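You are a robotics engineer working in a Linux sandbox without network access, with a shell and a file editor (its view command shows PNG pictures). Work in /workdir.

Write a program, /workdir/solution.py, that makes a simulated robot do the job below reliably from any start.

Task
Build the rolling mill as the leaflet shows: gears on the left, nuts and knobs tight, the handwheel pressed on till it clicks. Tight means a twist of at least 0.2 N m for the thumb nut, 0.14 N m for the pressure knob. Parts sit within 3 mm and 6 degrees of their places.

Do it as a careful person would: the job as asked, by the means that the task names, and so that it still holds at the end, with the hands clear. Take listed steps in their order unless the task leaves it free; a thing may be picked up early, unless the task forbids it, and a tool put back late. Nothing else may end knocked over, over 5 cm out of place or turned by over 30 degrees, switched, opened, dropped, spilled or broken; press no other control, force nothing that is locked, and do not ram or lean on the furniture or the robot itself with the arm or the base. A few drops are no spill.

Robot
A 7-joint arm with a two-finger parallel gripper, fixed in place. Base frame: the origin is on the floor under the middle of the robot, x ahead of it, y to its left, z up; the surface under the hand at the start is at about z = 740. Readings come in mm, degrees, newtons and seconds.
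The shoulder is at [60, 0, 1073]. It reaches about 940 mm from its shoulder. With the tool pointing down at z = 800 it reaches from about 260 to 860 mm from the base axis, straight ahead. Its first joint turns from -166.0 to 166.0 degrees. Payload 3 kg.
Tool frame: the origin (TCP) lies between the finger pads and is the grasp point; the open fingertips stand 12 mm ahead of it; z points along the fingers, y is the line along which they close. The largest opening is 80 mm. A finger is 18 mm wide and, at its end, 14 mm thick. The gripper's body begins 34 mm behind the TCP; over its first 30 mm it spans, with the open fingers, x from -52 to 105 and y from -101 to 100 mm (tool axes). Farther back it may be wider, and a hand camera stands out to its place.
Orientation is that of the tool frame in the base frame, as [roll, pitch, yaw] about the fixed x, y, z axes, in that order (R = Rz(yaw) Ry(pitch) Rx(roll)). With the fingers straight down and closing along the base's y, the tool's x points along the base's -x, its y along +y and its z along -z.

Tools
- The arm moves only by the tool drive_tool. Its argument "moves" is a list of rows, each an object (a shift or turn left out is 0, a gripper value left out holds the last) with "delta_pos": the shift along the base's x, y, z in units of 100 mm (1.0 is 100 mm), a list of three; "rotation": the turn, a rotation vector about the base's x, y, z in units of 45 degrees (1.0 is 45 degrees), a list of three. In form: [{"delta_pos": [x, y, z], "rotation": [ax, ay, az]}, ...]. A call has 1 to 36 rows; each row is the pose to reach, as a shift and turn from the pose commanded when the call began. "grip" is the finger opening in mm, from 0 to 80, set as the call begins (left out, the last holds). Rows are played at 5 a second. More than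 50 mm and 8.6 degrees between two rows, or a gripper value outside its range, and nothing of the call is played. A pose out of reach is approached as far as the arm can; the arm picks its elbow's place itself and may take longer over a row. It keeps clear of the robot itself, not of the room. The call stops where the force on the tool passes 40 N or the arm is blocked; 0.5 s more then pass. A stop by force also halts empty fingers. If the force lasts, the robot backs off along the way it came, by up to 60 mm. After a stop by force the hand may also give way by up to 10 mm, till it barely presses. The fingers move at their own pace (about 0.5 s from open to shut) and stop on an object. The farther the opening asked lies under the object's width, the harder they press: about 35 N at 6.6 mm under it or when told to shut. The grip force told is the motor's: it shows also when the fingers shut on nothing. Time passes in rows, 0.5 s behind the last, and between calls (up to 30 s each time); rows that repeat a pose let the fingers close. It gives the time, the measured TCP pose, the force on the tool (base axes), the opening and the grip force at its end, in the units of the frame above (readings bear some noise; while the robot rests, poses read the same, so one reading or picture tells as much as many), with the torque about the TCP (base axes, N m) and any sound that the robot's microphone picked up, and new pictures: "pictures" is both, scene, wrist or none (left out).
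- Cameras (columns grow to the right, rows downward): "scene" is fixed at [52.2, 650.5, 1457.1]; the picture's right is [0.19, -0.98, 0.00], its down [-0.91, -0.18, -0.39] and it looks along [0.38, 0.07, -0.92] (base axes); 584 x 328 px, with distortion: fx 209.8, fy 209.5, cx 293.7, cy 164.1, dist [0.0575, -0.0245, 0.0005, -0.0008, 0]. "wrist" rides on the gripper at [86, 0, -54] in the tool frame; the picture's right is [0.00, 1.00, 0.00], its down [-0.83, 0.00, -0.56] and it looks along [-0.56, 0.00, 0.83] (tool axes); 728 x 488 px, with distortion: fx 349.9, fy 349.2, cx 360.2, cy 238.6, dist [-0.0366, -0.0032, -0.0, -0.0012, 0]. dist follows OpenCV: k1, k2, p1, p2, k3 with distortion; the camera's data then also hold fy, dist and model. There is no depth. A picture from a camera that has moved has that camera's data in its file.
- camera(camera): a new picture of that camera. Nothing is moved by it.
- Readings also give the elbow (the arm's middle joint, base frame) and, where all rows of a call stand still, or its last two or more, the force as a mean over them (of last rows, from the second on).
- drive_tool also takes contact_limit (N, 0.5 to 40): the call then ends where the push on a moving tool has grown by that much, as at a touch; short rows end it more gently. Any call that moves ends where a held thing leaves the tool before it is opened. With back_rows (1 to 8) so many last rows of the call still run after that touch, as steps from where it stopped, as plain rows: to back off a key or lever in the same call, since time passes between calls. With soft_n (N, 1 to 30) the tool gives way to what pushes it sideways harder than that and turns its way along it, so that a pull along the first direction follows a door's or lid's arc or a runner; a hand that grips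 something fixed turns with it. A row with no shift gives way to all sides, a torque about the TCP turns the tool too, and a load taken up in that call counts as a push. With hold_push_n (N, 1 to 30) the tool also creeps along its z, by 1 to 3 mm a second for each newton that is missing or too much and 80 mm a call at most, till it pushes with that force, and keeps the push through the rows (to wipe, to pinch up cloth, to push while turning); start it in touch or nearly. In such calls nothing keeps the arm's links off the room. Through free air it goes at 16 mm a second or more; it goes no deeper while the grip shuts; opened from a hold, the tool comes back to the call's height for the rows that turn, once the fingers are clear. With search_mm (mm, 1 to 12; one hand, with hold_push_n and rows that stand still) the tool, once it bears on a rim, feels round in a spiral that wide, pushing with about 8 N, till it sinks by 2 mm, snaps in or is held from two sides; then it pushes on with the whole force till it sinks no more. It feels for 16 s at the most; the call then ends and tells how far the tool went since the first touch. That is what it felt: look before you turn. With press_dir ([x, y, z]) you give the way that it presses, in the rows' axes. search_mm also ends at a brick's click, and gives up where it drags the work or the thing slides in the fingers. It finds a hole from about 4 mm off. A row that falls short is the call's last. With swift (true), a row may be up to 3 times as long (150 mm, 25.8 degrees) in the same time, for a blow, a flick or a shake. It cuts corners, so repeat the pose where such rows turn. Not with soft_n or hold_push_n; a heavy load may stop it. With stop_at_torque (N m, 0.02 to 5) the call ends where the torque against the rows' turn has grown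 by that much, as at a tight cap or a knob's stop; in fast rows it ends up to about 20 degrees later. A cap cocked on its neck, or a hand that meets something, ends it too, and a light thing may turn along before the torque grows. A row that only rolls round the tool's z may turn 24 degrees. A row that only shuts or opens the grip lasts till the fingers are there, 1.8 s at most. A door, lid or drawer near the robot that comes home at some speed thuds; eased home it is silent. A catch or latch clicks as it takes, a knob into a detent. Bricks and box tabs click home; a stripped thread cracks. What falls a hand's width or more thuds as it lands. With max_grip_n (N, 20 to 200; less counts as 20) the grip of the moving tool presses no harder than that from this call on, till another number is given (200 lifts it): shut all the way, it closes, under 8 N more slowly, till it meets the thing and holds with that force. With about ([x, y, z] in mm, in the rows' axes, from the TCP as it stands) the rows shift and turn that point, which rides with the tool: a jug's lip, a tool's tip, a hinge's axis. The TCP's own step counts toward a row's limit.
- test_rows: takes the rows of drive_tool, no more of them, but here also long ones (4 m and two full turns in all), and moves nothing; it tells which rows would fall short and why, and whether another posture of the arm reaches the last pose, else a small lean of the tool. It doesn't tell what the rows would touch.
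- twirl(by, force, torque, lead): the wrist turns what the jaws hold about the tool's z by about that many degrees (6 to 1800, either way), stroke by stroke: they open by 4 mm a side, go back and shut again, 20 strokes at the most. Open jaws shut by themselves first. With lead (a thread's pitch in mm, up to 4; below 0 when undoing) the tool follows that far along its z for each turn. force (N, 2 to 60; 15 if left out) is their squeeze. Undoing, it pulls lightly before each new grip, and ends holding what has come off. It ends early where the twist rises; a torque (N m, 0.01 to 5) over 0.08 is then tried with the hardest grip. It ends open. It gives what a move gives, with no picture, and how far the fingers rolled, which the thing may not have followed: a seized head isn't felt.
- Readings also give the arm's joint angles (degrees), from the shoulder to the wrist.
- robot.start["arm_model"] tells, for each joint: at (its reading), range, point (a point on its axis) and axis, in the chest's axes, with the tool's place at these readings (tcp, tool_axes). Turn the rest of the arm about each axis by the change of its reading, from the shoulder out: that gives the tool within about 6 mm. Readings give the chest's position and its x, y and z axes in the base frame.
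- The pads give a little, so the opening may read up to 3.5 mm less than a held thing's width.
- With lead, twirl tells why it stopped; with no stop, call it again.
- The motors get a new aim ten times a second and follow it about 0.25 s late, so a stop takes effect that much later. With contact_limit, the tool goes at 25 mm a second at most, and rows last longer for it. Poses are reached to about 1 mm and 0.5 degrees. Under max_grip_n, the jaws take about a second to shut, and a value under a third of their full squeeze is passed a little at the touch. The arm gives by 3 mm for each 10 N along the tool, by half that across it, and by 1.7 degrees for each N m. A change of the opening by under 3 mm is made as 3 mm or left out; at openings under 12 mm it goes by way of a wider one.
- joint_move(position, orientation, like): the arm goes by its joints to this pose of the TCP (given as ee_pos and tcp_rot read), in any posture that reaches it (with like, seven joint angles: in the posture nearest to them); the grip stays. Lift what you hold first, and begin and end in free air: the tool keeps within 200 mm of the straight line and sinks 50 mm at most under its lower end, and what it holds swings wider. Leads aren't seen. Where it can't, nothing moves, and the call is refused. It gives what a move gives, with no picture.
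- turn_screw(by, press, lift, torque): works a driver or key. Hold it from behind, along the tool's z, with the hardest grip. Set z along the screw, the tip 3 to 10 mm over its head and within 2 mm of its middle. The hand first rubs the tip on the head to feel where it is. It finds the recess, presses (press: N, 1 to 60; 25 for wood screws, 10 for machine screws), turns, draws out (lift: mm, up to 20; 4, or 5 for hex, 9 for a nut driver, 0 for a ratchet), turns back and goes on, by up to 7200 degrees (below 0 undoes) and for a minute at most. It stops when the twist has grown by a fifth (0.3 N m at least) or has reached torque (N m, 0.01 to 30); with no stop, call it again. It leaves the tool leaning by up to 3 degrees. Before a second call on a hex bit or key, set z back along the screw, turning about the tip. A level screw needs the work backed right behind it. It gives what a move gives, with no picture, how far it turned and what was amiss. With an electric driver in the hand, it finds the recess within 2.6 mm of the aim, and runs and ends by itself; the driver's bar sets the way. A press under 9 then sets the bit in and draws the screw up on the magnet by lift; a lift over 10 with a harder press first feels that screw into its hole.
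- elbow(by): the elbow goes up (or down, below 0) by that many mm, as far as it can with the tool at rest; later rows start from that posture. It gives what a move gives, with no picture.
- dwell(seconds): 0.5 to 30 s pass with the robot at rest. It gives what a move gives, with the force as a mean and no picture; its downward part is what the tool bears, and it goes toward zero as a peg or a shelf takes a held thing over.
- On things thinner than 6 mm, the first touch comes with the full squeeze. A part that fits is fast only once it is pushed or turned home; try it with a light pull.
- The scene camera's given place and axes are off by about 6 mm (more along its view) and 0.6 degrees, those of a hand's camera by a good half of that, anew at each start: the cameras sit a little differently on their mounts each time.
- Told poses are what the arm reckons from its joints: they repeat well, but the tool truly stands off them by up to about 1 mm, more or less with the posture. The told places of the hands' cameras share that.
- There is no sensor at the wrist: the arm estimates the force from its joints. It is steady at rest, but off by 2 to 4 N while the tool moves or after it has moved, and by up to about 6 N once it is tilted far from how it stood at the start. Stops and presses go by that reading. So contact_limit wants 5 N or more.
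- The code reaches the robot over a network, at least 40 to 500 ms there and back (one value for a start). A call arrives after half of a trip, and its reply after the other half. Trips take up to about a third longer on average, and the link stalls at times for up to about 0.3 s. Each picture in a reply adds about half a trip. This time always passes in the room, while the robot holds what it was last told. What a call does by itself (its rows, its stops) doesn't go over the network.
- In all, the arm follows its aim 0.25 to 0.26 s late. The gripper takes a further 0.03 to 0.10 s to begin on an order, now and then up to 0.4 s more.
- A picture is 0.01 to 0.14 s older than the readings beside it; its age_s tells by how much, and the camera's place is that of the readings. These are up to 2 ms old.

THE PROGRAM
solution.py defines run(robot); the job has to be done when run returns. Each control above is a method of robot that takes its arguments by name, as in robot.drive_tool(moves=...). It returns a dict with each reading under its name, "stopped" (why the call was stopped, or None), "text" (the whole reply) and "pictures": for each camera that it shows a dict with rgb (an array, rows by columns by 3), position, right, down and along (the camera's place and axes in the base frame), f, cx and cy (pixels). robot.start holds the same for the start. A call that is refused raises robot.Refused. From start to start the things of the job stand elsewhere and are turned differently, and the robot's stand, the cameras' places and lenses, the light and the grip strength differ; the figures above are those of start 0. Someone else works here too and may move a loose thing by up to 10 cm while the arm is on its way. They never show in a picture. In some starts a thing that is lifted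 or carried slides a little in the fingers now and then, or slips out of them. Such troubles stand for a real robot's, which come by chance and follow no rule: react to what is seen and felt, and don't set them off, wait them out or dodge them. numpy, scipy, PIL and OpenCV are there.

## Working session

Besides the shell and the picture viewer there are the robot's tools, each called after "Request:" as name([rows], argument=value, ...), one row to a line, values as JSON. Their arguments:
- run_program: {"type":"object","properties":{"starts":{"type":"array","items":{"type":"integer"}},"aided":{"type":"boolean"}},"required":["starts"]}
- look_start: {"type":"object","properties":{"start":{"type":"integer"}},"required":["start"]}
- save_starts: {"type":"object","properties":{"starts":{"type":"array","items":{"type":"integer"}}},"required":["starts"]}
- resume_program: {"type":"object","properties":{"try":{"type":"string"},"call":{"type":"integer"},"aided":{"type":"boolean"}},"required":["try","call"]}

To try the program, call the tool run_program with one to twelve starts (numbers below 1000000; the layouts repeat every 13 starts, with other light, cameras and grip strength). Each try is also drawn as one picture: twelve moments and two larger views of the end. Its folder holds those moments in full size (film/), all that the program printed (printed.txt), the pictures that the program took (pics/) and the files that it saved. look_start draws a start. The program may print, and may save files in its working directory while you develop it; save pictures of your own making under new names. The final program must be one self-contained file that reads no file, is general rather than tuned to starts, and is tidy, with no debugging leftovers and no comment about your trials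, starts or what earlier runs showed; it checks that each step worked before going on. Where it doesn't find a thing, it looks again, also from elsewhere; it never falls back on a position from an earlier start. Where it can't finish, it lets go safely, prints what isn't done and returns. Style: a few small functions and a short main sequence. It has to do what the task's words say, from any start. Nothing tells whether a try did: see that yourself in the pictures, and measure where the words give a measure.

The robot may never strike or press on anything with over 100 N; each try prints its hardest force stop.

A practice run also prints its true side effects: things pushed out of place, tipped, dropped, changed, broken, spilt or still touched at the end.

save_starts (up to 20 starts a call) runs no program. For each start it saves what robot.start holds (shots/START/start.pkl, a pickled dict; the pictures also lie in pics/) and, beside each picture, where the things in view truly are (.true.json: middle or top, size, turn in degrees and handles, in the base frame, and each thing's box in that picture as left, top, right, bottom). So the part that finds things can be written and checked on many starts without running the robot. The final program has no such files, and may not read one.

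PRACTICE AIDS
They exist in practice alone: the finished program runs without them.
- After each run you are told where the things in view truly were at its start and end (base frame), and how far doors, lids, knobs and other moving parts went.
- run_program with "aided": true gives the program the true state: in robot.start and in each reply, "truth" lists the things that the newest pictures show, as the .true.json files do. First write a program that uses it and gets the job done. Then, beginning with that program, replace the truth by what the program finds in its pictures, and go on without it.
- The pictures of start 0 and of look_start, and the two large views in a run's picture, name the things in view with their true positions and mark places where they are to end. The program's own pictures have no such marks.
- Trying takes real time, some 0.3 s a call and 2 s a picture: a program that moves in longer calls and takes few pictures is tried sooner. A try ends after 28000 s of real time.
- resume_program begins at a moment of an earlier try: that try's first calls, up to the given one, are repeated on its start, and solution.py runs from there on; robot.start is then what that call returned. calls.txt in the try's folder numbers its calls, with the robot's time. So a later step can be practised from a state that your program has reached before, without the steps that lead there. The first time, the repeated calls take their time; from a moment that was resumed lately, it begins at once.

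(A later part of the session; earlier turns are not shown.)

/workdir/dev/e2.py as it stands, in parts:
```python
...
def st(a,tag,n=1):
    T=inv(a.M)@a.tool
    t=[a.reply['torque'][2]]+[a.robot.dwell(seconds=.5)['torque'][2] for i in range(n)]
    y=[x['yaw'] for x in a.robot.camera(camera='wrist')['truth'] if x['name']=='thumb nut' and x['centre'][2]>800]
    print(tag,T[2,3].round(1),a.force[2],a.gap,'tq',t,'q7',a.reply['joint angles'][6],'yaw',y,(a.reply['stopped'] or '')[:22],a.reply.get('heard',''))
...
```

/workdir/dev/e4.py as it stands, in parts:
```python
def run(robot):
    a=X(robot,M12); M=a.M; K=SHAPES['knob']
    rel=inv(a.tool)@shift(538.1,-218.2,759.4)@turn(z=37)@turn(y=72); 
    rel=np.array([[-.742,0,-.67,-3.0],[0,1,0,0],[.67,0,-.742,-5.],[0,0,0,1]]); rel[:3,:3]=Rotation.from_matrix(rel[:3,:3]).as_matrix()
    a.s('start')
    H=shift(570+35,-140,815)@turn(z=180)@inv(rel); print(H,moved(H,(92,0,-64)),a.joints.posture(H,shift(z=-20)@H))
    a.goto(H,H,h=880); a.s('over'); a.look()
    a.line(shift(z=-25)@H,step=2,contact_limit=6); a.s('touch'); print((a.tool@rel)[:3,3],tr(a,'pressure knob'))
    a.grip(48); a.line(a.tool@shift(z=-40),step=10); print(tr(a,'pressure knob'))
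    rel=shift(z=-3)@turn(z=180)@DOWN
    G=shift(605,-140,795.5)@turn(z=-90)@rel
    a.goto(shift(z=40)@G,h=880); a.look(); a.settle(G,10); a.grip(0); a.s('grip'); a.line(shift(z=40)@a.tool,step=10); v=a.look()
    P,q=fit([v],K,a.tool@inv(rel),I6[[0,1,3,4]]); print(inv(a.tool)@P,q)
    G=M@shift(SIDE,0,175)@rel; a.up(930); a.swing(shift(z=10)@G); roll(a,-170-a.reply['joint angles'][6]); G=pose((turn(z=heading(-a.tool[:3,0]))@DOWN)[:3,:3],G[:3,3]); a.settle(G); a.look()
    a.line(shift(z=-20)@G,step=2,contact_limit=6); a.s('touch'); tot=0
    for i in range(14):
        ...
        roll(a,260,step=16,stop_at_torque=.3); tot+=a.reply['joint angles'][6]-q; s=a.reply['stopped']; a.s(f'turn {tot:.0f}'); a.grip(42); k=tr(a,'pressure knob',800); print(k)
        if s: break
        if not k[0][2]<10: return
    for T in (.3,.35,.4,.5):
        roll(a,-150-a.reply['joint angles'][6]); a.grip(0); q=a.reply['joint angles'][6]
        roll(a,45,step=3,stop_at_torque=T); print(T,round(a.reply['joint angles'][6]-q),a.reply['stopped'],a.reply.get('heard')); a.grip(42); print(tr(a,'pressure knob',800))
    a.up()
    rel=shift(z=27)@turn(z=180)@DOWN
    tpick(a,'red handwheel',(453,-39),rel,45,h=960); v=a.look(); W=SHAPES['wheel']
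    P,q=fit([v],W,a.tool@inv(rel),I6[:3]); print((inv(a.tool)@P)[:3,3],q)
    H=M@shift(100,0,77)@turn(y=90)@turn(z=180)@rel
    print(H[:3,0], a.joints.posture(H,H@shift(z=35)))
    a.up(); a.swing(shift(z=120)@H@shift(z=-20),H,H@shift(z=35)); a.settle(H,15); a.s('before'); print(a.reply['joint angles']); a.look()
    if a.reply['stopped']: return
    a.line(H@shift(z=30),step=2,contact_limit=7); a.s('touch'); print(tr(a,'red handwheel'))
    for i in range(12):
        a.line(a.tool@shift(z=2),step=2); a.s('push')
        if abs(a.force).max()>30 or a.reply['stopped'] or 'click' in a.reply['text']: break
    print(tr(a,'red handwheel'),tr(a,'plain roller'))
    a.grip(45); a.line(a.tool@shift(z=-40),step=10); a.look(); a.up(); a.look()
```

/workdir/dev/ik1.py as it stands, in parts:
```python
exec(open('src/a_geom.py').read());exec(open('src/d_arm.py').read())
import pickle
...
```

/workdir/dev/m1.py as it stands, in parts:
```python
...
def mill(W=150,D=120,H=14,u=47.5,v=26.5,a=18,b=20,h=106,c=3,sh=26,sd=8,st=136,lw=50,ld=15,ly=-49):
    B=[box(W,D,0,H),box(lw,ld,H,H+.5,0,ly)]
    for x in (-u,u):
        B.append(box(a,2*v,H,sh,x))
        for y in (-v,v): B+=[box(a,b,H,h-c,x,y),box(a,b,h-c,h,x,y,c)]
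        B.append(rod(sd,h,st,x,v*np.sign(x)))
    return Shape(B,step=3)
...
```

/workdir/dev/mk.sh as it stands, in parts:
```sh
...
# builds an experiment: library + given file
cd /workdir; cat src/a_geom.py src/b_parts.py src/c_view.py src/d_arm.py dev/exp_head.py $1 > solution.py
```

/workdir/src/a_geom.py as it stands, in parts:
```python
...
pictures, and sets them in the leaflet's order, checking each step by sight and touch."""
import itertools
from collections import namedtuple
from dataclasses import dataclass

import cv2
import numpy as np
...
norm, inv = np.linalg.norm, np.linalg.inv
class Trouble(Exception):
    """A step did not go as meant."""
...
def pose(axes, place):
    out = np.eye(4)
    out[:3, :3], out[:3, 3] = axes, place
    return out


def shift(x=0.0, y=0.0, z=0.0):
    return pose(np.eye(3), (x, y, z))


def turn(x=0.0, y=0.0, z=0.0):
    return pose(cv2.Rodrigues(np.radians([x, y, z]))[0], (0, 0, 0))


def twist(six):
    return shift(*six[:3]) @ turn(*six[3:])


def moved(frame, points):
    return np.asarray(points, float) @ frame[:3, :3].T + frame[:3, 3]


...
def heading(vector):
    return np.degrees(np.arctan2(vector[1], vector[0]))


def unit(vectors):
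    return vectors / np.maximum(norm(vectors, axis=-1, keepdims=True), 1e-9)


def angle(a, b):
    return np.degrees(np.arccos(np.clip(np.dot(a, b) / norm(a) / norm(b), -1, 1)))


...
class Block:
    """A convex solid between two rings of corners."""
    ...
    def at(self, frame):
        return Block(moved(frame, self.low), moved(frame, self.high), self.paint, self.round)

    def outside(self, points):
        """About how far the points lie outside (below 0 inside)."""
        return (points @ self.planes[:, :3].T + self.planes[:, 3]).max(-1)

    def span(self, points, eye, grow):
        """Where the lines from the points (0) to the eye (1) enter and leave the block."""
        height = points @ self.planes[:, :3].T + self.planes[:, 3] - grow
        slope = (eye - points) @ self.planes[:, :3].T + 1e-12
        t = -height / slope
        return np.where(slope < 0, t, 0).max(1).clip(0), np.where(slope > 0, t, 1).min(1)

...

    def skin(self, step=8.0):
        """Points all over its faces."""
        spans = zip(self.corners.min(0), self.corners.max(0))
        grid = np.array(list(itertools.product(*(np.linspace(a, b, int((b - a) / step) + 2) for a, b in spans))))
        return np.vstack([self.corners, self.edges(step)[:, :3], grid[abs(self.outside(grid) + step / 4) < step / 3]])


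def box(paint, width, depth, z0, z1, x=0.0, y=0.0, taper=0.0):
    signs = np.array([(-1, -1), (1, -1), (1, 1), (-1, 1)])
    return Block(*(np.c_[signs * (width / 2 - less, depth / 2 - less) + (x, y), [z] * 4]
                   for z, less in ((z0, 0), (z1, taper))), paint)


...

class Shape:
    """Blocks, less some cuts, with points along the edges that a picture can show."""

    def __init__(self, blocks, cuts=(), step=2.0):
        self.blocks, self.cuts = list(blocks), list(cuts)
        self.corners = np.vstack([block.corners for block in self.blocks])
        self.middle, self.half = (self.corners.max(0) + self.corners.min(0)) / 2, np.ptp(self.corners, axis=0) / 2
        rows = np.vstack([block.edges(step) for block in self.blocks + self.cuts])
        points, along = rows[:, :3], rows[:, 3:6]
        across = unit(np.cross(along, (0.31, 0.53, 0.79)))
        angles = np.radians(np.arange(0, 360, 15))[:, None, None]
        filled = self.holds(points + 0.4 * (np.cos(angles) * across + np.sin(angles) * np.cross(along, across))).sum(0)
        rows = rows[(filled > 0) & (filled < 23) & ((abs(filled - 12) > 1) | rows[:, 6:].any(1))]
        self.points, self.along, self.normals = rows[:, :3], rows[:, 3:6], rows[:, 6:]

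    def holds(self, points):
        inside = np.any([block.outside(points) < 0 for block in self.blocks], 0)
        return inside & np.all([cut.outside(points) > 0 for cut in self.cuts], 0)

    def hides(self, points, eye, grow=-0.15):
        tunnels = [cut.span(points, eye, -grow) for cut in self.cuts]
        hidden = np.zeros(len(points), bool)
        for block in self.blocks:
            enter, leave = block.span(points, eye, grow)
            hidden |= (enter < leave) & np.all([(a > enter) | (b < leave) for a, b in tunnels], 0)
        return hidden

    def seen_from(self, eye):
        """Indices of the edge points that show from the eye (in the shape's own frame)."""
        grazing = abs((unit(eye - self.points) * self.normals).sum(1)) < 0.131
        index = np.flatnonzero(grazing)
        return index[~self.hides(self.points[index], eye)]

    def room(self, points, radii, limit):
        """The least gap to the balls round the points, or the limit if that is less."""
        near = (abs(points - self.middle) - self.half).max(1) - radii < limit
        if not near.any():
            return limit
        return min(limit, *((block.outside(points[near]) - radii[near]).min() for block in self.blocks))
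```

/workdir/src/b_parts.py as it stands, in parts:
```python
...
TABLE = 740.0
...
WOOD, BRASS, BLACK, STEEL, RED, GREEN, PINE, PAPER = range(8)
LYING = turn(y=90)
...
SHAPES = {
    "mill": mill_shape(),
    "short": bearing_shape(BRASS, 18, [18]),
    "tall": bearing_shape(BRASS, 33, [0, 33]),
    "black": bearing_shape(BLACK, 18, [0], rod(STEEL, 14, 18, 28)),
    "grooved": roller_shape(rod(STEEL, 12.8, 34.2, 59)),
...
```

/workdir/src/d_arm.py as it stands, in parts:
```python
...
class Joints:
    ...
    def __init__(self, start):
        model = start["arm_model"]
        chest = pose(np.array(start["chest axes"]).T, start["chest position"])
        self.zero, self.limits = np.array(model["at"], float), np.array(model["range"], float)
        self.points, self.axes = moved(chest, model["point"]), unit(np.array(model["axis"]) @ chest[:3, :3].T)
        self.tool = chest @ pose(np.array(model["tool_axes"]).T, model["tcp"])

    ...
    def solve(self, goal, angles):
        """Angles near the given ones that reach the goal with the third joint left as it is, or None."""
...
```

View /workdir/dev/b.png

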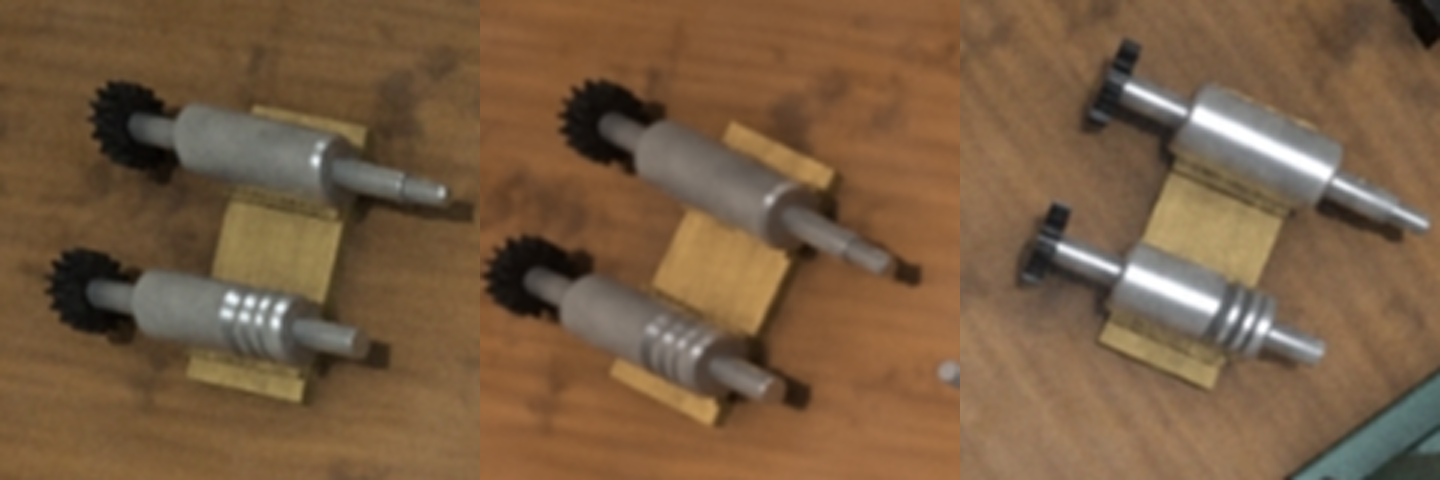

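```bash
cd /workdir; python3 - <<'E'
import re
s=open('src/a_geom.py').read()
s=s.replace('''import itertools
from collections import namedtuple
from dataclasses import dataclass
''','''import itertools
from collections import Counter, namedtuple
from dataclasses import dataclass
from functools import cached_property, lru_cache
''')
a=s.index('class Shape:')
s=s[:a]+'''class Shape:
    """Blocks, less some cuts."""

    def __init__(self, blocks, cuts=(), step=2.0):
        self.blocks, self.cuts, self.step = list(blocks), list(cuts), step
        self.corners = np.vstack([block.corners for block in self.blocks])
        self.middle, self.half = (self.corners.max(0) + self.corners.min(0)) / 2, np.ptp(self.corners, axis=0) / 2

    @cached_property
    def skin(self):
        return np.vstack([block.skin(2.5 * self.step) for block in self.blocks])

    @cached_property
    def edges(self):
        """The blocks' edge rows that are true edges of the whole."""
        rows = np.vstack([block.edges(self.step) for block in self.blocks + self.cuts])
        points, along = rows[:, :3], rows[:, 3:6]
        across = unit(np.cross(along, (0.31, 0.53, 0.79)))
        angles = np.radians(np.arange(0, 360, 15))[:, None, None]
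        ring = points + 0.4 * (np.cos(angles) * across + np.sin(angles) * np.cross(along, across))
        solid = np.any([block.outside(ring) < 0 for block in self.blocks], 0)
        filled = (solid & np.all([cut.outside(ring) > 0 for cut in self.cuts], 0)).sum(0)
        return rows[(filled > 0) & (filled < 23) & ((abs(filled - 12) > 1) | rows[:, 6:].any(1))]

    def hides(self, points, eye, grow=-0.15):
        hidden = np.zeros(len(points), bool)
        if norm(np.cross(unit(points - eye), self.middle - eye), axis=1).min(initial=1e9) > norm(self.half) + grow:
            return hidden
        tunnels = [cut.span(points, eye, -grow) for cut in self.cuts]
        for block in self.blocks:
            enter, leave = block.span(points, eye, grow)
            hidden |= (enter < leave) & np.all([(a > enter) | (b < leave) for a, b in tunnels], 0)
        return hidden

    def seen_from(self, eye):
        """The edge rows that show from the eye (in the shape's own frame)."""
        rows = self.edges[abs((unit(eye - self.edges[:, :3]) * self.edges[:, 6:]).sum(1)) < 0.131]
        return rows[~self.hides(rows[:, :3], eye)]

    def room(self, points, limit):
        """The least gap to the points (below 0 where they lie inside), or the limit if that is less."""
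        points = points[(abs(points - self.middle) - self.half).max(1) < limit]
        return min(block.outside(points).min(initial=limit) for block in self.blocks)
'''
a=s.index('    def skin(self, step=8.0):'); b=s.index('def box(')
s=s[:a]+'''    def skin(self, step):
        """Points all over its faces."""
        spans = zip(self.corners.min(0), self.corners.max(0))
        grid = np.stack(np.meshgrid(*(np.linspace(a, b, int((b - a) / step) + 2) for a, b in spans)), -1).reshape(-1, 3)
        return np.vstack([self.corners, self.edges(step)[:, :3], grid[abs(self.outside(grid) + step / 4) < step / 3]])


'''+s[b:]
open('src/a_geom.py','w').write(s)

s=open('src/b_parts.py').read()
s=s.rstrip().rstrip('}')+'''    "rest": Shape([box(PINE, 56, 130, 0, 9)]),
}
COUNTS = Counter(mill=1, short=2, tall=2, black=2, grooved=1, plain=1, bridge=1, nut=2, knob=2, wheel=1, holder=1, rest=1)


def leaflet_shape(width):
    """A tent; the origin lies at the middle of its front foot."""
    return Shape([Block(*([(x, 0, 0), (x, 193, 270), (x, 386, 0)] for x in (-width / 2, width / 2)), PAPER)], step=5)


@lru_cache
def finger_shape(gap):
    def ring(side, half_width, inner, outer, z):
        return [(x * half_width, side * (gap / 2 + y), z) for x, y in ((-1, inner), (1, inner), (1, outer), (-1, outer))]

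    return Shape(block for s in (-1, 1) for block in (Block(ring(s, 9, 0, 14, 12), ring(s, 9, 0, 16, -8), BLACK),
                                                      Block(ring(s, 9, 2, 16, -8), ring(s, 11, 10, 30, -34), PAPER)))


def resting(kind, tilt, lift=0.0):
    """The kind's pose when it lies so tilted on the floor of the frame, with its middle over the origin."""
    shape = SHAPES[kind]
    x, y, _ = moved(tilt, shape.middle)
    return shift(-x, -y, lift - moved(tilt, shape.corners)[:, 2].min()) @ tilt


# The ways that each kind can lie, the handiest first, and after how many degrees each way looks the same again.
UPRIGHT, ON_END, OVER = np.eye(4), turn(x=90), turn(x=180)
BEARING_RESTS = [(UPRIGHT, 180), (ON_END, 360), (LYING, 360), (OVER, 180)]
RESTS = {
    "mill": [(UPRIGHT, 360)], "holder": [(UPRIGHT, 180)], "rest": [(UPRIGHT, 180)], "bridge": [(UPRIGHT, 180)],
    "grooved": [(UPRIGHT, 360)], "plain": [(UPRIGHT, 360)],
    "short": BEARING_RESTS, "tall": BEARING_RESTS[:3], "black": BEARING_RESTS,
    "nut": [(UPRIGHT, 1), (LYING, 360), (OVER, 1)],
    "knob": [(UPRIGHT, 1), (turn(y=72), 360), (OVER, 1)],
    "wheel": [(UPRIGHT, 1), (turn(y=141), 360)],
}
'''
open('src/b_parts.py','w').write(s)
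E
cat > src/c_view.py <<'E'


# ---------------------------------------------------------------- pictures, and fitting shapes to them

def paint_tests(rgb):
    """For each paint and pixel, how well the colour fits (-1 to 1), judged against the table's wood."""
    red, green, blue = np.log(cv2.GaussianBlur(rgb, (0, 0), 0.8) + 3).transpose(2, 0, 1)
    warm, yellow = red - green, green - blue
    wood = (abs(warm - 0.35) < 0.2) & (abs(yellow - 0.42) < 0.22)
    warm, yellow = warm - np.median(np.r_[warm[wood], 0.35]), yellow - np.median(np.r_[yellow[wood], 0.42])
    lime = 0.3 * yellow - warm
    weight = ((abs(lime) < 0.05) & (abs(yellow) < 0.15)) * np.exp(green) + 0.01
    light = green - cv2.blur(weight * green, (61, 61)) / cv2.blur(weight, (61, 61))
    tests = np.zeros((8,) + light.shape, np.float32)
    tests[WOOD] = np.minimum(2 - abs(lime) / 0.03, 2.5 - abs(yellow) / 0.08)
    tests[GREEN] = (-warm - 0.37) / 0.06
    tests[RED] = (warm - np.minimum(0.7 * yellow, 0.4 * yellow) - 0.17) / 0.08
    tests[BRASS] = np.minimum((yellow - 0.2) / 0.1, (lime - 0.04) / 0.04)
    tests[PINE] = np.minimum((lime - 0.065) / 0.03, 2.5 - abs(yellow - 0.06) / 0.08)
    pale = -tests[[GREEN, RED, BRASS]].max(0)
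    tests[STEEL] = np.minimum((-yellow - 0.15) / 0.08, pale)
    tests[BLACK] = np.minimum(np.maximum(np.minimum(tests[STEEL], (0.2 - light) / 0.3), (-light - 0.7) / 0.2), pale)
    tests[PAPER] = np.minimum(tests[STEEL], light / 0.2)
    tests[BRASS] = np.maximum(tests[BRASS], np.minimum((light - 0.7) / 0.15, (yellow + 0.3) / 0.1))
    return tests.clip(-1, 1)


def window(image, corner, shape):
    """A piece of an image, filled with 0 beyond its border."""
    return cv2.warpAffine(image, np.c_[np.eye(2), -np.asarray(corner)], shape[::-1], flags=cv2.INTER_NEAREST)


def grown(mask, by):
    return cv2.dilate(mask.astype(np.uint8), np.ones((2 * by + 1,) * 2)) > 0


def patches(mask, least):
    """The connected patches of a mask, largest first, each as its pixels (column, row)."""
    _, labels, stats, _ = cv2.connectedComponentsWithStats(cv2.medianBlur(mask.astype(np.uint8), 3))
    order = 1 + np.argsort(-stats[1:, 4])
    return [np.argwhere(labels == i)[:, ::-1] for i in order if stats[i, 4] >= least]


class View:
    """A picture of the hand camera. `mount` corrects the camera's told place on the hand."""

    def __init__(self, picture, mount, tool, gap):
        rgb = np.asarray(picture["rgb"], np.float32)
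        self.tone, self.tests = cv2.GaussianBlur(np.sqrt(rgb + 4) * 16, (0, 0), 0.7), paint_tests(rgb)
        axes = np.array([picture["right"], picture["down"], picture["along"]]).T
        self.told = pose(Rotation.from_matrix(axes).as_matrix(), picture["position"])
        self.focal = np.array([picture["f"], picture.get("fy", picture["f"])])
        self.centre = np.array([picture["cx"], picture["cy"]])
        self.lens = np.array(picture.get("dist", np.zeros(5)), float)
        self.mount, self.size, self.fingers = mount, rgb.shape[:2], (finger_shape(round(gap)), tool)
        self.clear = ~grown(self.painted(*self.fingers) > 0, 6)
        self.forget()

    @property
    def frame(self):
        return self.told @ self.mount

    @property
    def eye(self):
        return self.frame[:3, 3]

    def pixels(self, points, frame=None):
        local = moved(inv(self.frame if frame is None else frame), points)
        x, y = np.moveaxis(local[..., :2] / np.maximum(local[..., 2:], 1e-3), -1, 0).clip(-1.6, 1.6)
        k1, k2, p1, p2, k3 = self.lens
        r = x * x + y * y
        radial = 1 + r * (k1 + r * (k2 + r * k3))
        return self.centre + self.focal * np.stack([x * radial + 2 * p1 * x * y + p2 * (r + 2 * x * x),
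                                                    y * radial + p1 * (r + 2 * y * y) + 2 * p2 * x * y], -1)

    def ground(self, pixels, height=TABLE):
        """Where the pixels' rays come down to the height."""
        flat = cv2.undistortPoints(((pixels - self.centre) / self.focal).reshape(-1, 1, 2), np.eye(3), self.lens)[:, 0]
        rays = np.c_[flat, np.ones(len(flat))] @ self.frame[:3, :3].T
        return self.eye + rays * (height - self.eye[2]) / np.minimum(rays[:, 2:], -1e-3)

    def shows(self, points, border=8):
        """Which points lie in the picture and behind nothing known."""
        uv = self.pixels(points)
        shown = np.all((uv > border) & (uv < np.array(self.size[::-1]) - border), -1)
        for shape, frame in self.screens:
            shown[shown] = ~shape.hides(moved(inv(frame), points[shown]), moved(inv(frame), self.eye), 0.3)
        return shown

    def outline(self, shape, frame):
        """The corner of a window round the shape, and the shape's paint at each of its pixels."""
        uv = self.pixels(moved(frame, shape.corners))
        corner, eye = np.floor(uv.min(0)), moved(inv(frame), self.eye)
        paints = np.zeros(np.int32(uv.max(0) - corner + 2)[::-1], np.uint8)
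        rings = np.split(np.int32((uv - corner) * 8), np.cumsum([len(block.corners) for block in shape.blocks]))
        for block, ring in sorted(zip(shape.blocks, rings), key=lambda pair: -pair[0].outside(eye)):
            cv2.fillConvexPoly(paints, cv2.convexHull(ring), block.paint, shift=3)
        return corner, paints

    def painted(self, shape, frame):
        corner, paints = self.outline(shape, frame)
        return window(paints, -corner, self.size)

    def forget(self, table=None, leaflet=None):
        """Starts over with no thing known. Only pixels of the table count, and not those of the leaflet."""
        self.screens, self.counts = [self.fingers], self.clear.astype(np.float32)
        if table:
            rows, columns = np.mgrid[1.5:self.size[0]:4, 1.5:self.size[1]:4]
            spots = self.ground(np.c_[columns.ravel(), rows.ravel()])
            free = table.outside(spots) < 0
            if leaflet:
                free &= ~leaflet.shape.hides(moved(inv(leaflet.frame), spots), moved(inv(leaflet.frame), self.eye), 3)
            self.counts *= cv2.resize(np.float32(free).reshape(rows.shape), self.size[::-1], interpolation=cv2.INTER_NEAREST)
        self.evidence = np.maximum(self.tests, np.minimum(-self.tests[WOOD], 0.2)) * self.counts

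    def claim(self, shape, frame):
        """Puts a known thing in the picture: it hides what is behind it, and its pixels speak for no other."""
        self.screens.append((shape, frame))
        paints = self.painted(shape, frame)
        for paint in {block.paint for block in shape.blocks}:
            own = grown(paints == paint, 2) & grown(self.tests[paint] > 0, 1)
            self.counts[own], self.evidence[:, own] = 0, 0

    def cover(self, shape, frame, reach=0):
        """Slides the shape level, by up to `reach` pixels, to where most of its paints show. Gives that pose,
        the area that speaks for it less the area against it, and the area that counts (square mm)."""
        corner, paints = self.outline(shape, frame)
        size, middle = tuple(np.add(paints.shape, 2 * reach)), moved(frame, shape.middle)
        gains = sum(cv2.matchTemplate(window(self.evidence[paint], corner - reach, size), np.float32(paints == paint), cv2.TM_CCORR)
                    for paint in {block.paint for block in shape.blocks})
        _, gain, _, best = cv2.minMaxLoc(gains)
        slide = np.subtract(best, reach)
        area = window(self.counts, corner + slide, paints.shape)[paints > 0].sum()
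        scale = (moved(inv(self.frame), middle)[2] / self.focal[0]) ** 2
        way = self.ground(self.pixels(middle) + slide, middle[2])[0] - middle if reach else np.zeros(3)
        return shift(*way) @ frame, gain * scale, area * scale

    def match(self, shape, frame, blur):
        """For each edge point that shows: its place on the shape, its normal in the picture, where the
        picture has an edge near it (blur in pixels) and how sure that edge is (0 to 1)."""
        rows = shape.seen_from(moved(inv(frame), self.eye))
        rows = rows[self.shows(moved(frame, rows[:, :3]))]
        if len(rows) == 0:
            return rows[:, :3], np.zeros((0, 2)), np.zeros(0), np.zeros(0)
        uv = self.pixels(moved(frame, rows[:, :3]))
        along = unit(self.pixels(moved(frame, rows[:, :3] + 0.2 * rows[:, 3:6])) - uv)
        normal, steps = along[:, ::-1] * (1, -1), np.arange(-2.5 * blur - 2, 2.5 * blur + 2.01, 0.5)
        lines = [np.float32((uv + side * along)[:, None] + normal[:, None] * steps[:, None]) for side in (-1.5, 0, 1.5)]
        profile = sum(cv2.remap(self.tone, line, None, cv2.INTER_CUBIC, borderMode=cv2.BORDER_REPLICATE) for line in lines) / 3
        slope = norm(profile[:, 2:] - profile[:, :-2], axis=-1)
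        before, here, after = slope[:, :-2], slope[:, 1:-1], slope[:, 2:]
        offset = steps[2:-2] + 0.25 * ((after - before) / np.maximum(2 * here - before - after, 1e-3)).clip(-1, 1)
        pull = ((here >= before) & (here > after)) * here ** 2 / (here ** 2 + 40) * np.exp(-0.5 * (offset / blur) ** 2)
        weight = pull * np.sqrt(here)
        target = (uv * normal).sum(1) + (weight * offset).sum(1) / np.maximum(weight.sum(1), 1e-9)
        return rows[:, :3], normal, target, pull.max(1)


ANY_WAY = np.eye(6)
LEVEL = ANY_WAY[[0, 1, 5]]


def fit(views, shape, frame, ways, axes=np.eye(4), blurs=(3, 2, 1.5, 1, 1), calibrate=False):
    """Moves a shape onto the edges in the views, by the `ways` (shifts along and turns about the axes, through
    the shape's middle); `calibrate` also frees the camera's mount."""
    for blur in blurs:
        pivot = pose(axes[:3, :3], moved(frame, shape.middle))
        nudged = [pivot @ twist(0.01 * way) @ inv(pivot) @ frame for way in ways]
        rows, misses, weights = [], [], []
        for view in views:
            points, normal, target, sure = view.match(shape, frame, blur)
            cases = [(each, view.frame) for each in [frame] + nudged]
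            cases += [(frame, view.frame @ twist(0.01 * way)) for way in ANY_WAY if calibrate]
            across = np.array([(view.pixels(moved(each, points), camera) * normal).sum(1) for each, camera in cases])
            rows.append((across[1:] - across[0]).T / 0.01)
            misses.append(target - across[0])
            weights.append(sure)
        rows, misses, weights = np.vstack(rows), np.concatenate(misses), np.concatenate(weights)
        step = np.linalg.solve((rows.T * weights) @ rows + 0.5 * np.eye(rows.shape[1]), (rows.T * weights) @ misses)
        frame = pivot @ twist(step[:len(ways)] @ ways) @ inv(pivot) @ frame
        if calibrate:
            mount = views[0].mount @ twist(step[len(ways):])
            for view in views:
                view.mount = mount
    return frame


Verdict = namedtuple("Verdict", "merit paint edges area")


def judge(views, shape, frame):
    """How well a pose explains the views: a merit to rank poses by, the shares of its paint and of its edges
    that show as they should, and the area that was looked at."""
    gain, area = np.sum([view.cover(shape, frame)[1:] for view in views], 0)
    sure = np.concatenate([view.match(shape, frame, 1)[3] for view in views])
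    return Verdict(gain + 6 * shape.step * (sure - 0.35).sum(), gain / (area + 1), sure.sum() / (len(sure) + 5), area)
E
cat > src/d_bench.py <<'E'


# ---------------------------------------------------------------- what stands on the table

@dataclass(eq=False)
class Thing:
    kind: str
    frame: np.ndarray
    shape: Shape
    loose: bool = True

    @property
    def middle(self):
        return moved(self.frame, self.shape.middle)

    def meets(self, other):
        return min(a.shape.room(moved(inv(a.frame) @ b.frame, b.shape.skin), 0) for a, b in ((self, other), (other, self))) < -5


def hull_of(points):
    return points[ConvexHull(points[:, :2]).vertices]


def find_table(views):
    """The largest patch that the views show as wood, as a block."""
    axis = np.arange(-1400.0, 1400, 8)
    grid, votes = np.stack(np.meshgrid(axis, axis, TABLE), -1)[:, :, 0], 0
    for view in views:
        votes += cv2.remap(view.tests[WOOD] * view.clear, np.float32(view.pixels(grid)), None, cv2.INTER_NEAREST)
    found = patches(~grown(votes <= 0.3, 3), 500)
    if not found:
        raise Trouble("the table does not show")
    rim = hull_of(grid[found[0][:, 1], found[0][:, 0]])
    rim = cv2.approxPolyDP(np.float32(rim[:, :2] + 20 * unit(rim[:, :2] - rim[:, :2].mean(0))), 6, True)[:, 0]
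    return Block(*(np.c_[rim, [z] * len(rim)] for z in (0, 2000)), WOOD)


def find_leaflet(views, mill):
    """Finds the leaflet by its foot: the longest straight border of its paper that faces the robot."""
    spots = [view.ground(patch) for view in views for patch in patches(view.evidence[PAPER] > 0.5, 2500)]
    if not spots:
        return None
    rim = hull_of(np.vstack(spots))
    feet = []
    for yaw in heading(mill.frame[:, 0]) + np.arange(-45, 45.0):
        local = moved(turn(z=-yaw), rim)
        along = local[local[:, 1] < local[:, 1].min() + 8, 0]
        feet.append((np.ptp(along), turn(z=yaw) @ shift((along.min() + along.max()) / 2, local[:, 1].min(), TABLE)))
    width, frame = max(feet, key=lambda foot: foot[0])
    return Thing("leaflet", frame, leaflet_shape(width + 10), loose=False)


def guesses(view, kind):
    """Poses of the kind on the table that fit the view's unclaimed patches of its paints, best first for each patch."""
    shape = SHAPES[kind]
    face = 4 * np.prod(np.sort(shape.half)[:2]) * (view.focal[0] / (view.eye[2] - TABLE)) ** 2
    paints = list({block.paint for block in shape.blocks} - {PAPER})
    for patch in patches(view.evidence[paints].max(0) > 0.4, 0.2 * face):
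        reach, found = int(np.ptp(patch, axis=0).max() / 3) + 4, []
        for tilt, period in RESTS[kind]:
            rest = resting(kind, tilt, 5 * (kind in ("grooved", "plain")))
            spot = view.ground(patch.mean(0), TABLE + moved(rest, shape.middle)[2])[0]
            tries = [view.cover(shape, shift(*spot[:2], TABLE) @ turn(z=yaw) @ rest, reach) for yaw in range(0, period, 15)]
            found += [frame for frame, gain, area in sorted(tries, key=lambda each: -each[1])[:3] if gain > 0.45 * area > 0]
        yield found


def settle_on(views, shape, frame):
    """Fits a guess level, and then freely if that is clearly better. Gives the verdict and the pose."""
    level = fit(views, shape, frame, LEVEL)
    best = judge(views, shape, level), level
    if len(views) > 1 and best[0].paint > 0.4:
        free = fit(views, shape, level, ANY_WAY)
        verdict = judge(views, shape, free)
        if verdict.merit > 1.06 * best[0].merit:
            best = verdict, free
    return best


class Bench:
    """The table and the things known to be on it."""

    def __init__(self):
        self.table, self.things = None, []

    def all(self, kind):
        return [thing for thing in self.things if thing.kind == kind]

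    def one(self, kind):
        return next(iter(self.all(kind)), None)

    def missing(self):
        return list(COUNTS - Counter(thing.kind for thing in self.things))

    def prepare(self, views, *skipped):
        for view in views:
            view.forget(self.table, self.one("leaflet"))
            for thing in self.things:
                if thing not in skipped and thing.kind != "leaflet":
                    view.claim(thing.shape, thing.frame)

    def admit(self, views, rivals):
        """Takes in, best first, those of the rivals that the views bear out and that are still missing."""
        for thing in rivals:
            showing = showing_views(views, thing.middle)
            if showing and thing.kind in self.missing() and not any(thing.meets(other) for other in self.things):
                verdict = judge(showing, thing.shape, thing.frame)
                if verdict.paint > 0.55 and verdict.edges > 0.4 and verdict.area > 0.5 * 4 * np.prod(np.sort(thing.shape.half)[:2]):
                    thing.verdict = verdict
                    self.things.append(thing)
                    for view in views:
                        view.claim(thing.shape, thing.frame)

    def search(self, views, kinds):
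        """Looks for the missing things of these kinds."""
        self.prepare(views)
        for view in views:
            rivals = []
            for kind in [kind for kind in self.missing() if kind in kinds]:
                for frames in filter(None, guesses(view, kind)):
                    shape = SHAPES[kind]
                    showing = showing_views(views, moved(frames[0], shape.middle))
                    if showing:
                        verdict, frame = max((settle_on(showing, shape, frame) for frame in frames), key=lambda each: each[0])
                        rivals.append((verdict.merit, Thing(kind, frame, shape, loose=kind != "mill")))
            self.admit(views, [thing for _, thing in sorted(rivals, key=lambda each: -each[0])])


def showing_views(views, point):
    """The nearest views that have the point in a part of the picture that counts."""
    showing = [view for view in views if window(view.clear.view(np.uint8), view.pixels(point) - 10, (21, 21)).all()]
    return sorted(showing, key=lambda view: norm(view.eye - point))[:4]
E
git mv 2>/dev/null; mv src/d_arm.py src/e_arm.py
cat > dev/lib.py <<'E'
import pickle,glob,sys,time,os
for f in sorted(glob.glob('/workdir/src/[a-z]_*.py')): exec(compile(open(f).read(),f,'exec'))
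np.set_printoptions(precision=2,suppress=True,linewidth=170)
NAMES={'short bearing':'short','tall bearing':'tall','black bearing':'black','grooved roller':'grooved','plain roller':'plain','mill bridge':'bridge','thumb nut':'nut','pressure knob':'knob','red handwheel':'wheel','screw holder':'holder','roller rest':'rest','leaflet':'leaflet'}
CAMPOSE=pose(np.array([[0,1,0],[-.827,0,-.562],[-.562,0,.827]]).T,(86,0,-54))
def mkview(p,gap=80,mount=np.eye(4)):
    axes=np.array([p["right"],p["down"],p["along"]]).T
    v=View(p,mount,pose(axes,p['position'])@inv(CAMPOSE),gap); v.rgb=np.asarray(p['rgb']); return v
def rgb_of(v): return v.rgb if hasattr(v,'rgb') else ((v.tone/16)**2-4).clip(0,255)
def edge_px(v,items):
    pts=[np.zeros((0,2))]
    for sh,T in items:
        P=moved(T,sh.seen_from(moved(inv(T),v.eye))[:,:3]); pts.append(v.pixels(P))
    return np.vstack(pts)
def whole(v,things,k=1):
    im=cv2.resize((255*(rgb_of(v)[...,::-1]/255)**.75).astype(np.uint8),None,fx=k,fy=k); im=np.ascontiguousarray(im)
    m=cv2.resize(v.counts,im.shape[1::-1])<.5; im[m]=im[m]*.6
    for p in edge_px(v,[(t.shape,t.frame) for t in things]): cv2.circle(im,tuple(np.round((p+.5)*k*16-8).astype(int)),6,(255,255,0),-1,cv2.LINE_8,4)
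    for t in things: cv2.putText(im,t.kind,tuple((v.pixels(t.middle)*k+(12,-12)).astype(int)),0,.4,(0,255,255),1)
    return im
def overlay(v,items,pad=15,size=300,flip=False):
    pts=edge_px(v,items)
    if len(pts)==0: return np.zeros((size,size,3),np.uint8)
    lo=pts.min(0)-pad;hi=pts.max(0)+pad;c=(lo+hi)/2;k=size/(hi-lo).max()
    n=size; s=-k if flip else k
    M=np.array([[s,0,n/2-s*c[0]],[0,s,n/2-s*c[1]]])
    im=cv2.warpAffine((255*(rgb_of(v)[...,::-1]/255)**.75).astype(np.uint8),M,(n,n),flags=cv2.INTER_CUBIC)
    for p in pts@M[:,:2].T+M[:,2]: cv2.circle(im,tuple(np.round(p*16).astype(int)),12,(255,255,0),-1,cv2.LINE_AA,4)
    return im
def sheet(ims,name='/workdir/dev/a.png',n=3):
    ims=list(ims); ims+= [np.zeros_like(ims[0])]*((-len(ims))%n)
    cv2.imwrite(name,np.vstack([np.hstack(ims[i:i+n]) for i in range(0,len(ims),n)]))
def text(im,s): cv2.putText(im,s,(3,13),0,.45,(0,255,255),1); return im
def compare(things,truth):
    out=[]; used=set()
    for t in truth:
        k=NAMES[t['name']]; c=np.array(t['centre']); m=[x for x in things if x.kind==k and norm(x.middle-c)<15]
        if not m: out.append(f'MISSING {k}{c}'); continue
        x=m[0]; used.add(id(x)); tilt=angle(x.frame[:3,2],(0,0,1)); v=getattr(x,'verdict',None)
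        bad=norm(x.middle-c)>6 or (k not in('grooved','plain') and abs(tilt-t['tilt'])>8)
        if bad or (v and (v.paint<.65 or v.edges<.5)): out.append(f"{'BAD ' if bad else ''}{k} d{norm(x.middle-c):.1f} t{tilt:.0f}/{t['tilt']}"+(f" p{v.paint:.2f} e{v.edges:.2f}" if v else ''))
    out+=[f'EXTRA {x.kind}{x.middle.round()}' for x in things if id(x) not in used and x.kind not in('mill','leaflet','rest','holder')]
    return out
E
cat > dev/p1.py <<'E'
exec(open('dev/lib.py').read())
ims=[]
for s in map(int,sys.argv[1:]):
    data=pickle.load(open(f'runs/024_start{s}/fan.pkl','rb')); t0=time.time()
    vs=[mkview(p) for p,_ in data]; truth=list({(t['name'],tuple(t['centre'])):t for _,tr in data for t in tr}.values())
    b=Bench(); b.table=find_table(vs); t1=time.time(); b.search(vs,['mill']); t2=time.time(); mill=b.one('mill')
    b.prepare(vs); L=find_leaflet(vs,mill); b.things+=[L] if L else []
    b.search(vs,COUNTS); t3=time.time()
    print(s,f'{t1-t0:.1f} {t2-t1:.1f} {t3-t2:.1f}s mill',mill.frame[:3,3],round(heading(mill.frame[:,0]),1),np.array(mill.verdict[1:3]),'leaf',L and ((inv(mill.frame)@L.frame)[:2,3],L.shape.half[0]*2//1,round(heading((inv(mill.frame)@L.frame)[:,0]))),b.missing(),compare(b.things,truth),flush=True)
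    ims+=[whole(vs[j],b.things) for j in (1,2)]
sheet(ims[:4],n=2)
E
export OMP_NUM_THREADS=1; python3 dev/p1.py 14 22
```

```text
14 0.2 2.9 13.6s mill [365.67 599.74 740.  ] -45.6 [0.83 0.61] leaf None ['tall', 'black', 'grooved', 'plain', 'nut', 'rest'] ['MISSING short[ 53. 701. 749.]', 'MISSING tall[149. 595. 756.]', 'MISSING black[395. 744. 754.]', 'short d4.8 t0/0 p0.60 e0.65', 'tall d4.3 t6/0 p0.58 e0.53', 'MISSING grooved[154. 771. 764.]', 'MISSING plain[217. 812. 764.]', 'MISSING nut[199. 525. 747.]', 'knob d4.0 t74/72 p0.60 e0.52', 'MISSING nut[244. 591. 747.]', 'BAD knob d6.4 t72/72 p0.71 e0.71', 'EXTRA short[194. 532. 760.]']Traceback (most recent call last):
  File "/workdir/dev/p1.py", line 9, in <module>
    print(s,f'{t1-t0:.1f} {t2-t1:.1f} {t3-t2:.1f}s mill',mill.frame[:3,3],round(heading(mill.frame[:,0]),1),np.array(mill.verdict[1:3]),'leaf',L and ((inv(mill.frame)@L.frame)[:2,3],L.shape.half[0]*2//1,round(heading((inv(mill.frame)@L.frame)[:,0]))),b.missing(),compare(b.things,truth),flush=True)
                                                         ^^^^^^^^^^
AttributeError: 'NoneType' object has no attribute 'frame'
```

```bash
cd /workdir; export OMP_NUM_THREADS=1; python3 dev/p1.py 14 >/dev/null; cat > dev/t1.py <<'E'
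exec(open('dev/lib.py').read())
data=pickle.load(open(f'runs/024_start22/fan.pkl','rb')); vs=[mkview(p) for p,_ in data]
b=Bench(); b.table=find_table(vs); print(b.table.low[:,:2].round().tolist()); b.prepare(vs)
for v in vs:
    for fr in guesses(v,'mill'):
        for f in fr:
            sv=showing_views(vs,moved(f,SHAPES['mill'].middle)); 
            if sv: r=settle_on(sv,SHAPES['mill'],f); print(len(sv),f[:3,3],heading(f[:,0]),np.array(r[0]),r[1][:3,3],heading(r[1][:,0]))
        print('-')
sheet([whole(v,[],.6) for v in vs],'dev/b.png',2)
E
python3 dev/t1.py
```

```text
[[328.0, 325.0], [328.0, -164.0], [336.0, -172.0], [992.0, -171.0], [1001.0, -163.0], [972.0, 124.0], [964.0, 132.0], [419.0, 319.0]]
-
2 [581.33 315.21 740.  ] 90.0 [12504.7      0.58     0.56  6349.6 ] [575.88 314.67 744.54] 90.02630088113726
2 [581.33 315.21 740.  ] -90.00000000000001 [14391.25     0.57     0.6   6400.29] [575.36 314.82 744.78] -89.97742186442078
2 [566.72 313.66 740.  ] 105.00000000000001 [-115.76    0.44    0.28 6248.74] [565.42 315.37 740.86] 103.2201616730711
-
-
-
```

View /workdir/dev/a.png

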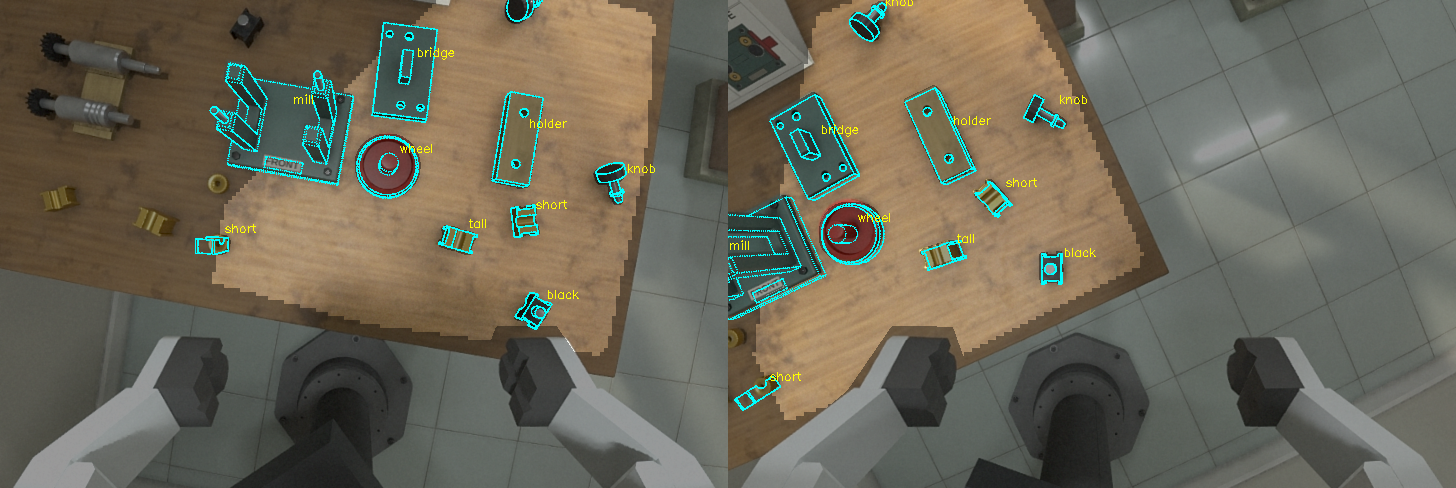

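```bash
cd /workdir; export OMP_NUM_THREADS=1; python3 - <<'E'
s=open('src/d_bench.py').read()
s=s.replace("found = patches(~grown(votes <= 0.3, 3), 500)","found = patches(votes > 0.3, 500)").replace("rim[:, :2] + 20 * unit","rim[:, :2] + 6 * unit")
open('src/d_bench.py','w').write(s)
E
(python3 dev/p1.py 13 15 17 19 21 23 > dev/o1.txt 2>&1 & python3 dev/p1.py 14 16 18 20 22 24 > dev/o2.txt 2>&1; wait); cat dev/o1.txt dev/o2.txt | cut -c1-700
```

```text
13 0.3 1.5 14.8s mill [222.74 597.4  735.93] -45.0 [0.83 0.74] leaf (array([-22.26, 219.56]), np.float64(435.0), 1) ['tall'] ['MISSING tall[ 65. 647. 756.]', 'black d2.7 t0/0 p0.59 e0.80', 'MISSING short[226. 322. 749.]', 'MISSING tall[206. 433. 756.]', 'grooved d4.6 t1/90 p0.68 e0.48', 'BAD nut d3.0 t179/0 p0.62 e0.71', 'MISSING nut[ 47. 547. 747.]', 'knob d4.3 t70/72 p0.57 e0.63', 'EXTRA short[ 62. 646. 752.]', 'EXTRA nut[208. 425. 748.]']
15 0.2 1.3 18.7s mill [255.21 557.2  740.  ] -44.3 [0.83 0.55] leaf (array([ 35.7 , 206.23]), np.float64(429.0), -4) ['knob'] ['short d5.3 t0/0 p0.58 e0.75', 'BAD tall d10.3 t1/0 p0.69 e0.66', 'BAD black d10.0 t0/0 p0.59 e0.66', 'BAD short d7.9 t3/0 p0.62 e0.73', 'BAD grooved d10.8 t0/90 p0.79 e0.58', 'BAD plain d11.8 t1/90 p0.73 e0.63', 'BAD bridge d7.1 t0/0 p0.87 e0.59', 'BAD nut d9.3 t90/0 p0.64 e0.59', 'MISSING knob[462. 355. 770.]', 'BAD nut d6.0 t0/0 p0.62 e0.82', 'MISSING knob[509. 291. 752.]', 'BAD holder d6.9 t2/0 p0.71 e0.54']
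17 0.1 1.2 16.4s mill [356.73 595.41 735.36] -45.0 [0.83 0.71] leaf (array([ 98.95, 180.55]), np.float64(430.0), 2) ['tall', 'knob'] ['MISSING short[145. 645. 749.]', 'MISSING tall[ 60. 630. 756.]', 'BAD black d10.4 t2/0 p0.56 e0.60', 'MISSING short[682. 378. 749.]', 'MISSING tall[372. 444. 756.]', 'BAD black d11.3 t2/0 p0.64 e0.62', 'BAD grooved d9.7 t2/90 p0.70 e0.62', 'BAD plain d10.4 t0/90 p0.73 e0.65', 'BAD bridge d11.8 t0/0 p0.82 e0.59', 'BAD nut d6.9 t180/0 p0.59 e0.70', 'BAD knob d10.4 t72/72 p0.62 e0.52', 'BAD nut d7.5 t177/0 p0.62 e0.72', 'MISSING knob[579. 367. 770.]', 'BAD wheel d9.3 t0/0 p0.91 e0.57', 'BAD holder d8.1 t0/0 p0.71 e0.46', 'EXTRA short[365. 443. 754.]', 'EXTRA shor
19 0.1 1.4 22.7s mill [223.51 601.26 734.27] -44.9 [0.83 0.7 ] leaf (array([ -7.36, 205.28]), np.float64(436.0), 0) ['nut', 'knob'] ['BAD short d8.0 t4/0 p0.71 e0.78', 'BAD tall d7.1 t2/0 p0.71 e0.77', 'black d1.6 t0/0 p0.63 e0.78', 'BAD short d9.8 t1/0 p0.58 e0.73', 'BAD tall d8.5 t2/0 p0.67 e0.68', 'BAD black d10.1 t2/0 p0.71 e0.78', 'BAD bridge d9.9 t1/0 p0.88 e0.76', 'MISSING nut[ 24. 580. 747.]', 'MISSING knob[473. 335. 752.]', 'MISSING nut[214. 430. 747.]', 'BAD knob d8.5 t71/72 p0.73 e0.75', 'BAD wheel d7.9 t1/0 p0.88 e0.60', 'BAD holder d10.3 t1/0 p0.77 e0.74']
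21 0.1 1.9 22.1s mill [578.52 166.95 736.42] -89.6 [0.71 0.51] leaf (array([-91.21, 217.34]), np.float64(428.0), -1) ['nut'] ['BAD short d2.3 t10/0 p0.63 e0.47', 'tall d2.7 t2/0 p0.64 e0.61', 'BAD black d6.5 t0/0 p0.66 e0.57', 'MISSING short[393.  78. 749.]', 'MISSING tall[728. 161. 756.]', 'grooved d3.8 t0/90 p0.64 e0.51', 'BAD bridge d6.0 t3/0 p0.86 e0.58', 'MISSING nut[514. 284. 747.]', 'BAD knob d7.2 t72/72 p0.74 e0.68', 'BAD nut d2.7 t180/0 p0.95 e0.73', 'BAD knob d8.6 t70/72 p0.67 e0.58', 'BAD wheel d8.9 t3/0 p0.92 e0.59', 'BAD holder d9.1 t1/0 p0.90 e0.77', 'EXTRA short[731. 161. 751.]', 'EXTRA tall[400.  85. 756.]']
23 0.1 1.9 25.1s mill [584.59 264.21 740.  ] -89.8 [0.78 0.5 ] leaf (array([ 42.59, 217.34]), np.float64(434.0), 1) ['plain', 'nut'] ['BAD short d10.5 t172/0 p0.67 e0.56', 'tall d5.6 t1/0 p0.64 e0.74', 'black d3.1 t0/0 p0.61 e0.65', 'BAD short d4.3 t177/0 p0.68 e0.64', 'BAD grooved d7.3 t0/90 p0.66 e0.44', 'MISSING plain[592. 464. 764.]', 'BAD nut d5.2 t173/0 p0.56 e0.67', 'MISSING knob[419. -92. 752.]', 'MISSING nut[474. 304. 747.]', 'rest d4.0 t0/0 p0.60 e0.49', 'EXTRA knob[573. 510. 754.]']
14 0.2 1.4 19.5s mill [365.47 600.22 740.  ] -45.6 [0.86 0.62] leaf (array([-29.38, 203.38]), np.float64(287.0), 2) ['tall'] ['BAD short d7.0 t12/0 p0.84 e0.69', 'MISSING tall[149. 595. 756.]', 'black d3.1 t6/0 p0.61 e0.58', 'short d4.8 t0/0 p0.60 e0.65', 'tall d4.3 t6/0 p0.58 e0.53', 'BAD grooved d6.2 t0/90 p0.84 e0.50', 'plain d4.0 t0/90 p0.70 e0.45', 'nut d3.5 t0/0 p0.55 e0.64', 'knob d4.0 t74/72 p0.60 e0.52', 'BAD nut d4.5 t177/0 p0.64 e0.64', 'BAD knob d6.4 t72/72 p0.71 e0.71']
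16 0.2 1.5 16.4s mill [292.46 597.64 744.56] -45.1 [0.83 0.71] leaf (array([  9.82, 190.56]), np.float64(450.0), -1) ['knob'] ['BAD short d7.8 t92/0 p0.56 e0.50', 'tall d4.0 t3/0 p0.63 e0.65', 'BAD nut d6.6 t90/0 p0.65 e0.58', 'nut d4.2 t2/0 p0.59 e0.77', 'MISSING knob[610. 490. 770.]']
18 0.1 1.5 16.9s mill [262.34 561.3  740.  ] -45.6 [0.82 0.63] leaf (array([ -0.24, 209.77]), np.float64(452.0), 1) ['tall', 'knob', 'rest'] ['BAD short d7.2 t8/0 p0.63 e0.79', 'MISSING tall[174. 474. 756.]', 'plain d4.5 t1/90 p0.72 e0.49', 'BAD nut d6.5 t90/0 p0.59 e0.60', 'MISSING nut[ 38. 486. 747.]', 'MISSING knob[450. 300. 770.]', 'EXTRA nut[175. 474. 754.]']
20 0.1 1.4 25.3s mill [256.19 567.06 740.  ] -45.1 [0.86 0.63] leaf (array([-62.66, 111.03]), np.float64(471.0), -34) ['black', 'bridge', 'rest'] ['BAD short d7.3 t4/0 p0.71 e0.75', 'BAD tall d7.0 t0/0 p0.76 e0.76', 'MISSING black[357. 629. 754.]', 'black d3.6 t0/0 p0.63 e0.83', 'BAD grooved d9.1 t2/90 p0.78 e0.57', 'BAD plain d9.5 t3/90 p0.79 e0.60', 'MISSING bridge[434. 536. 756.]', 'BAD nut d5.7 t180/0 p0.57 e0.65', 'BAD nut d4.3 t180/0 p0.85 e0.82']
22 0.1 1.7 27.4s mill [575.15 315.08 745.3 ] -90.0 [0.77 0.6 ] leaf (array([-26.46, 216.6 ]), np.float64(384.0), -2) ['short', 'tall', 'knob', 'rest'] ['MISSING short[446. 419. 749.]', 'BAD tall d7.0 t2/0 p0.63 e0.58', 'BAD black d6.6 t1/0 p0.62 e0.62', 'MISSING short[383. 358. 749.]', 'MISSING tall[478. 342. 756.]', 'BAD black d9.0 t4/0 p0.72 e0.65', 'BAD bridge d6.6 t2/0 p0.78 e0.52', 'MISSING nut[393. 455. 747.]', 'MISSING knob[559.  32. 759.]', 'BAD nut d8.2 t180/0 p0.59 e0.69', 'MISSING knob[613. -44. 770.]', 'wheel d3.7 t3/0 p0.95 e0.48', 'BAD holder d8.0 t4/0 p0.67 e0.48', 'EXTRA nut[443. 423. 749.]', 'EXTRA short[472. 348. 759.]']
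24 0.1 1.0 21.4s mill [530.04 413.19 743.68] -90.2 [0.81 0.66] leaf (array([-62.21, 198.27]), np.float64(450.0), 5) ['short', 'knob'] ['MISSING short[349. 407. 749.]', 'BAD tall d6.2 t0/0 p0.62 e0.68', 'BAD black d1.8 t179/0 p0.57 e0.69', 'MISSING short[387. 287. 749.]', 'tall d5.6 t1/0 p0.58 e0.71', 'BAD black d6.3 t1/0 p0.75 e0.83', 'BAD nut d7.1 t90/0 p0.55 e0.54', 'MISSING nut[434. 399. 747.]', 'MISSING knob[752. 140. 752.]', 'BAD holder d6.2 t1/0 p0.80 e0.76', 'EXTRA nut[387. 286. 748.]']
```

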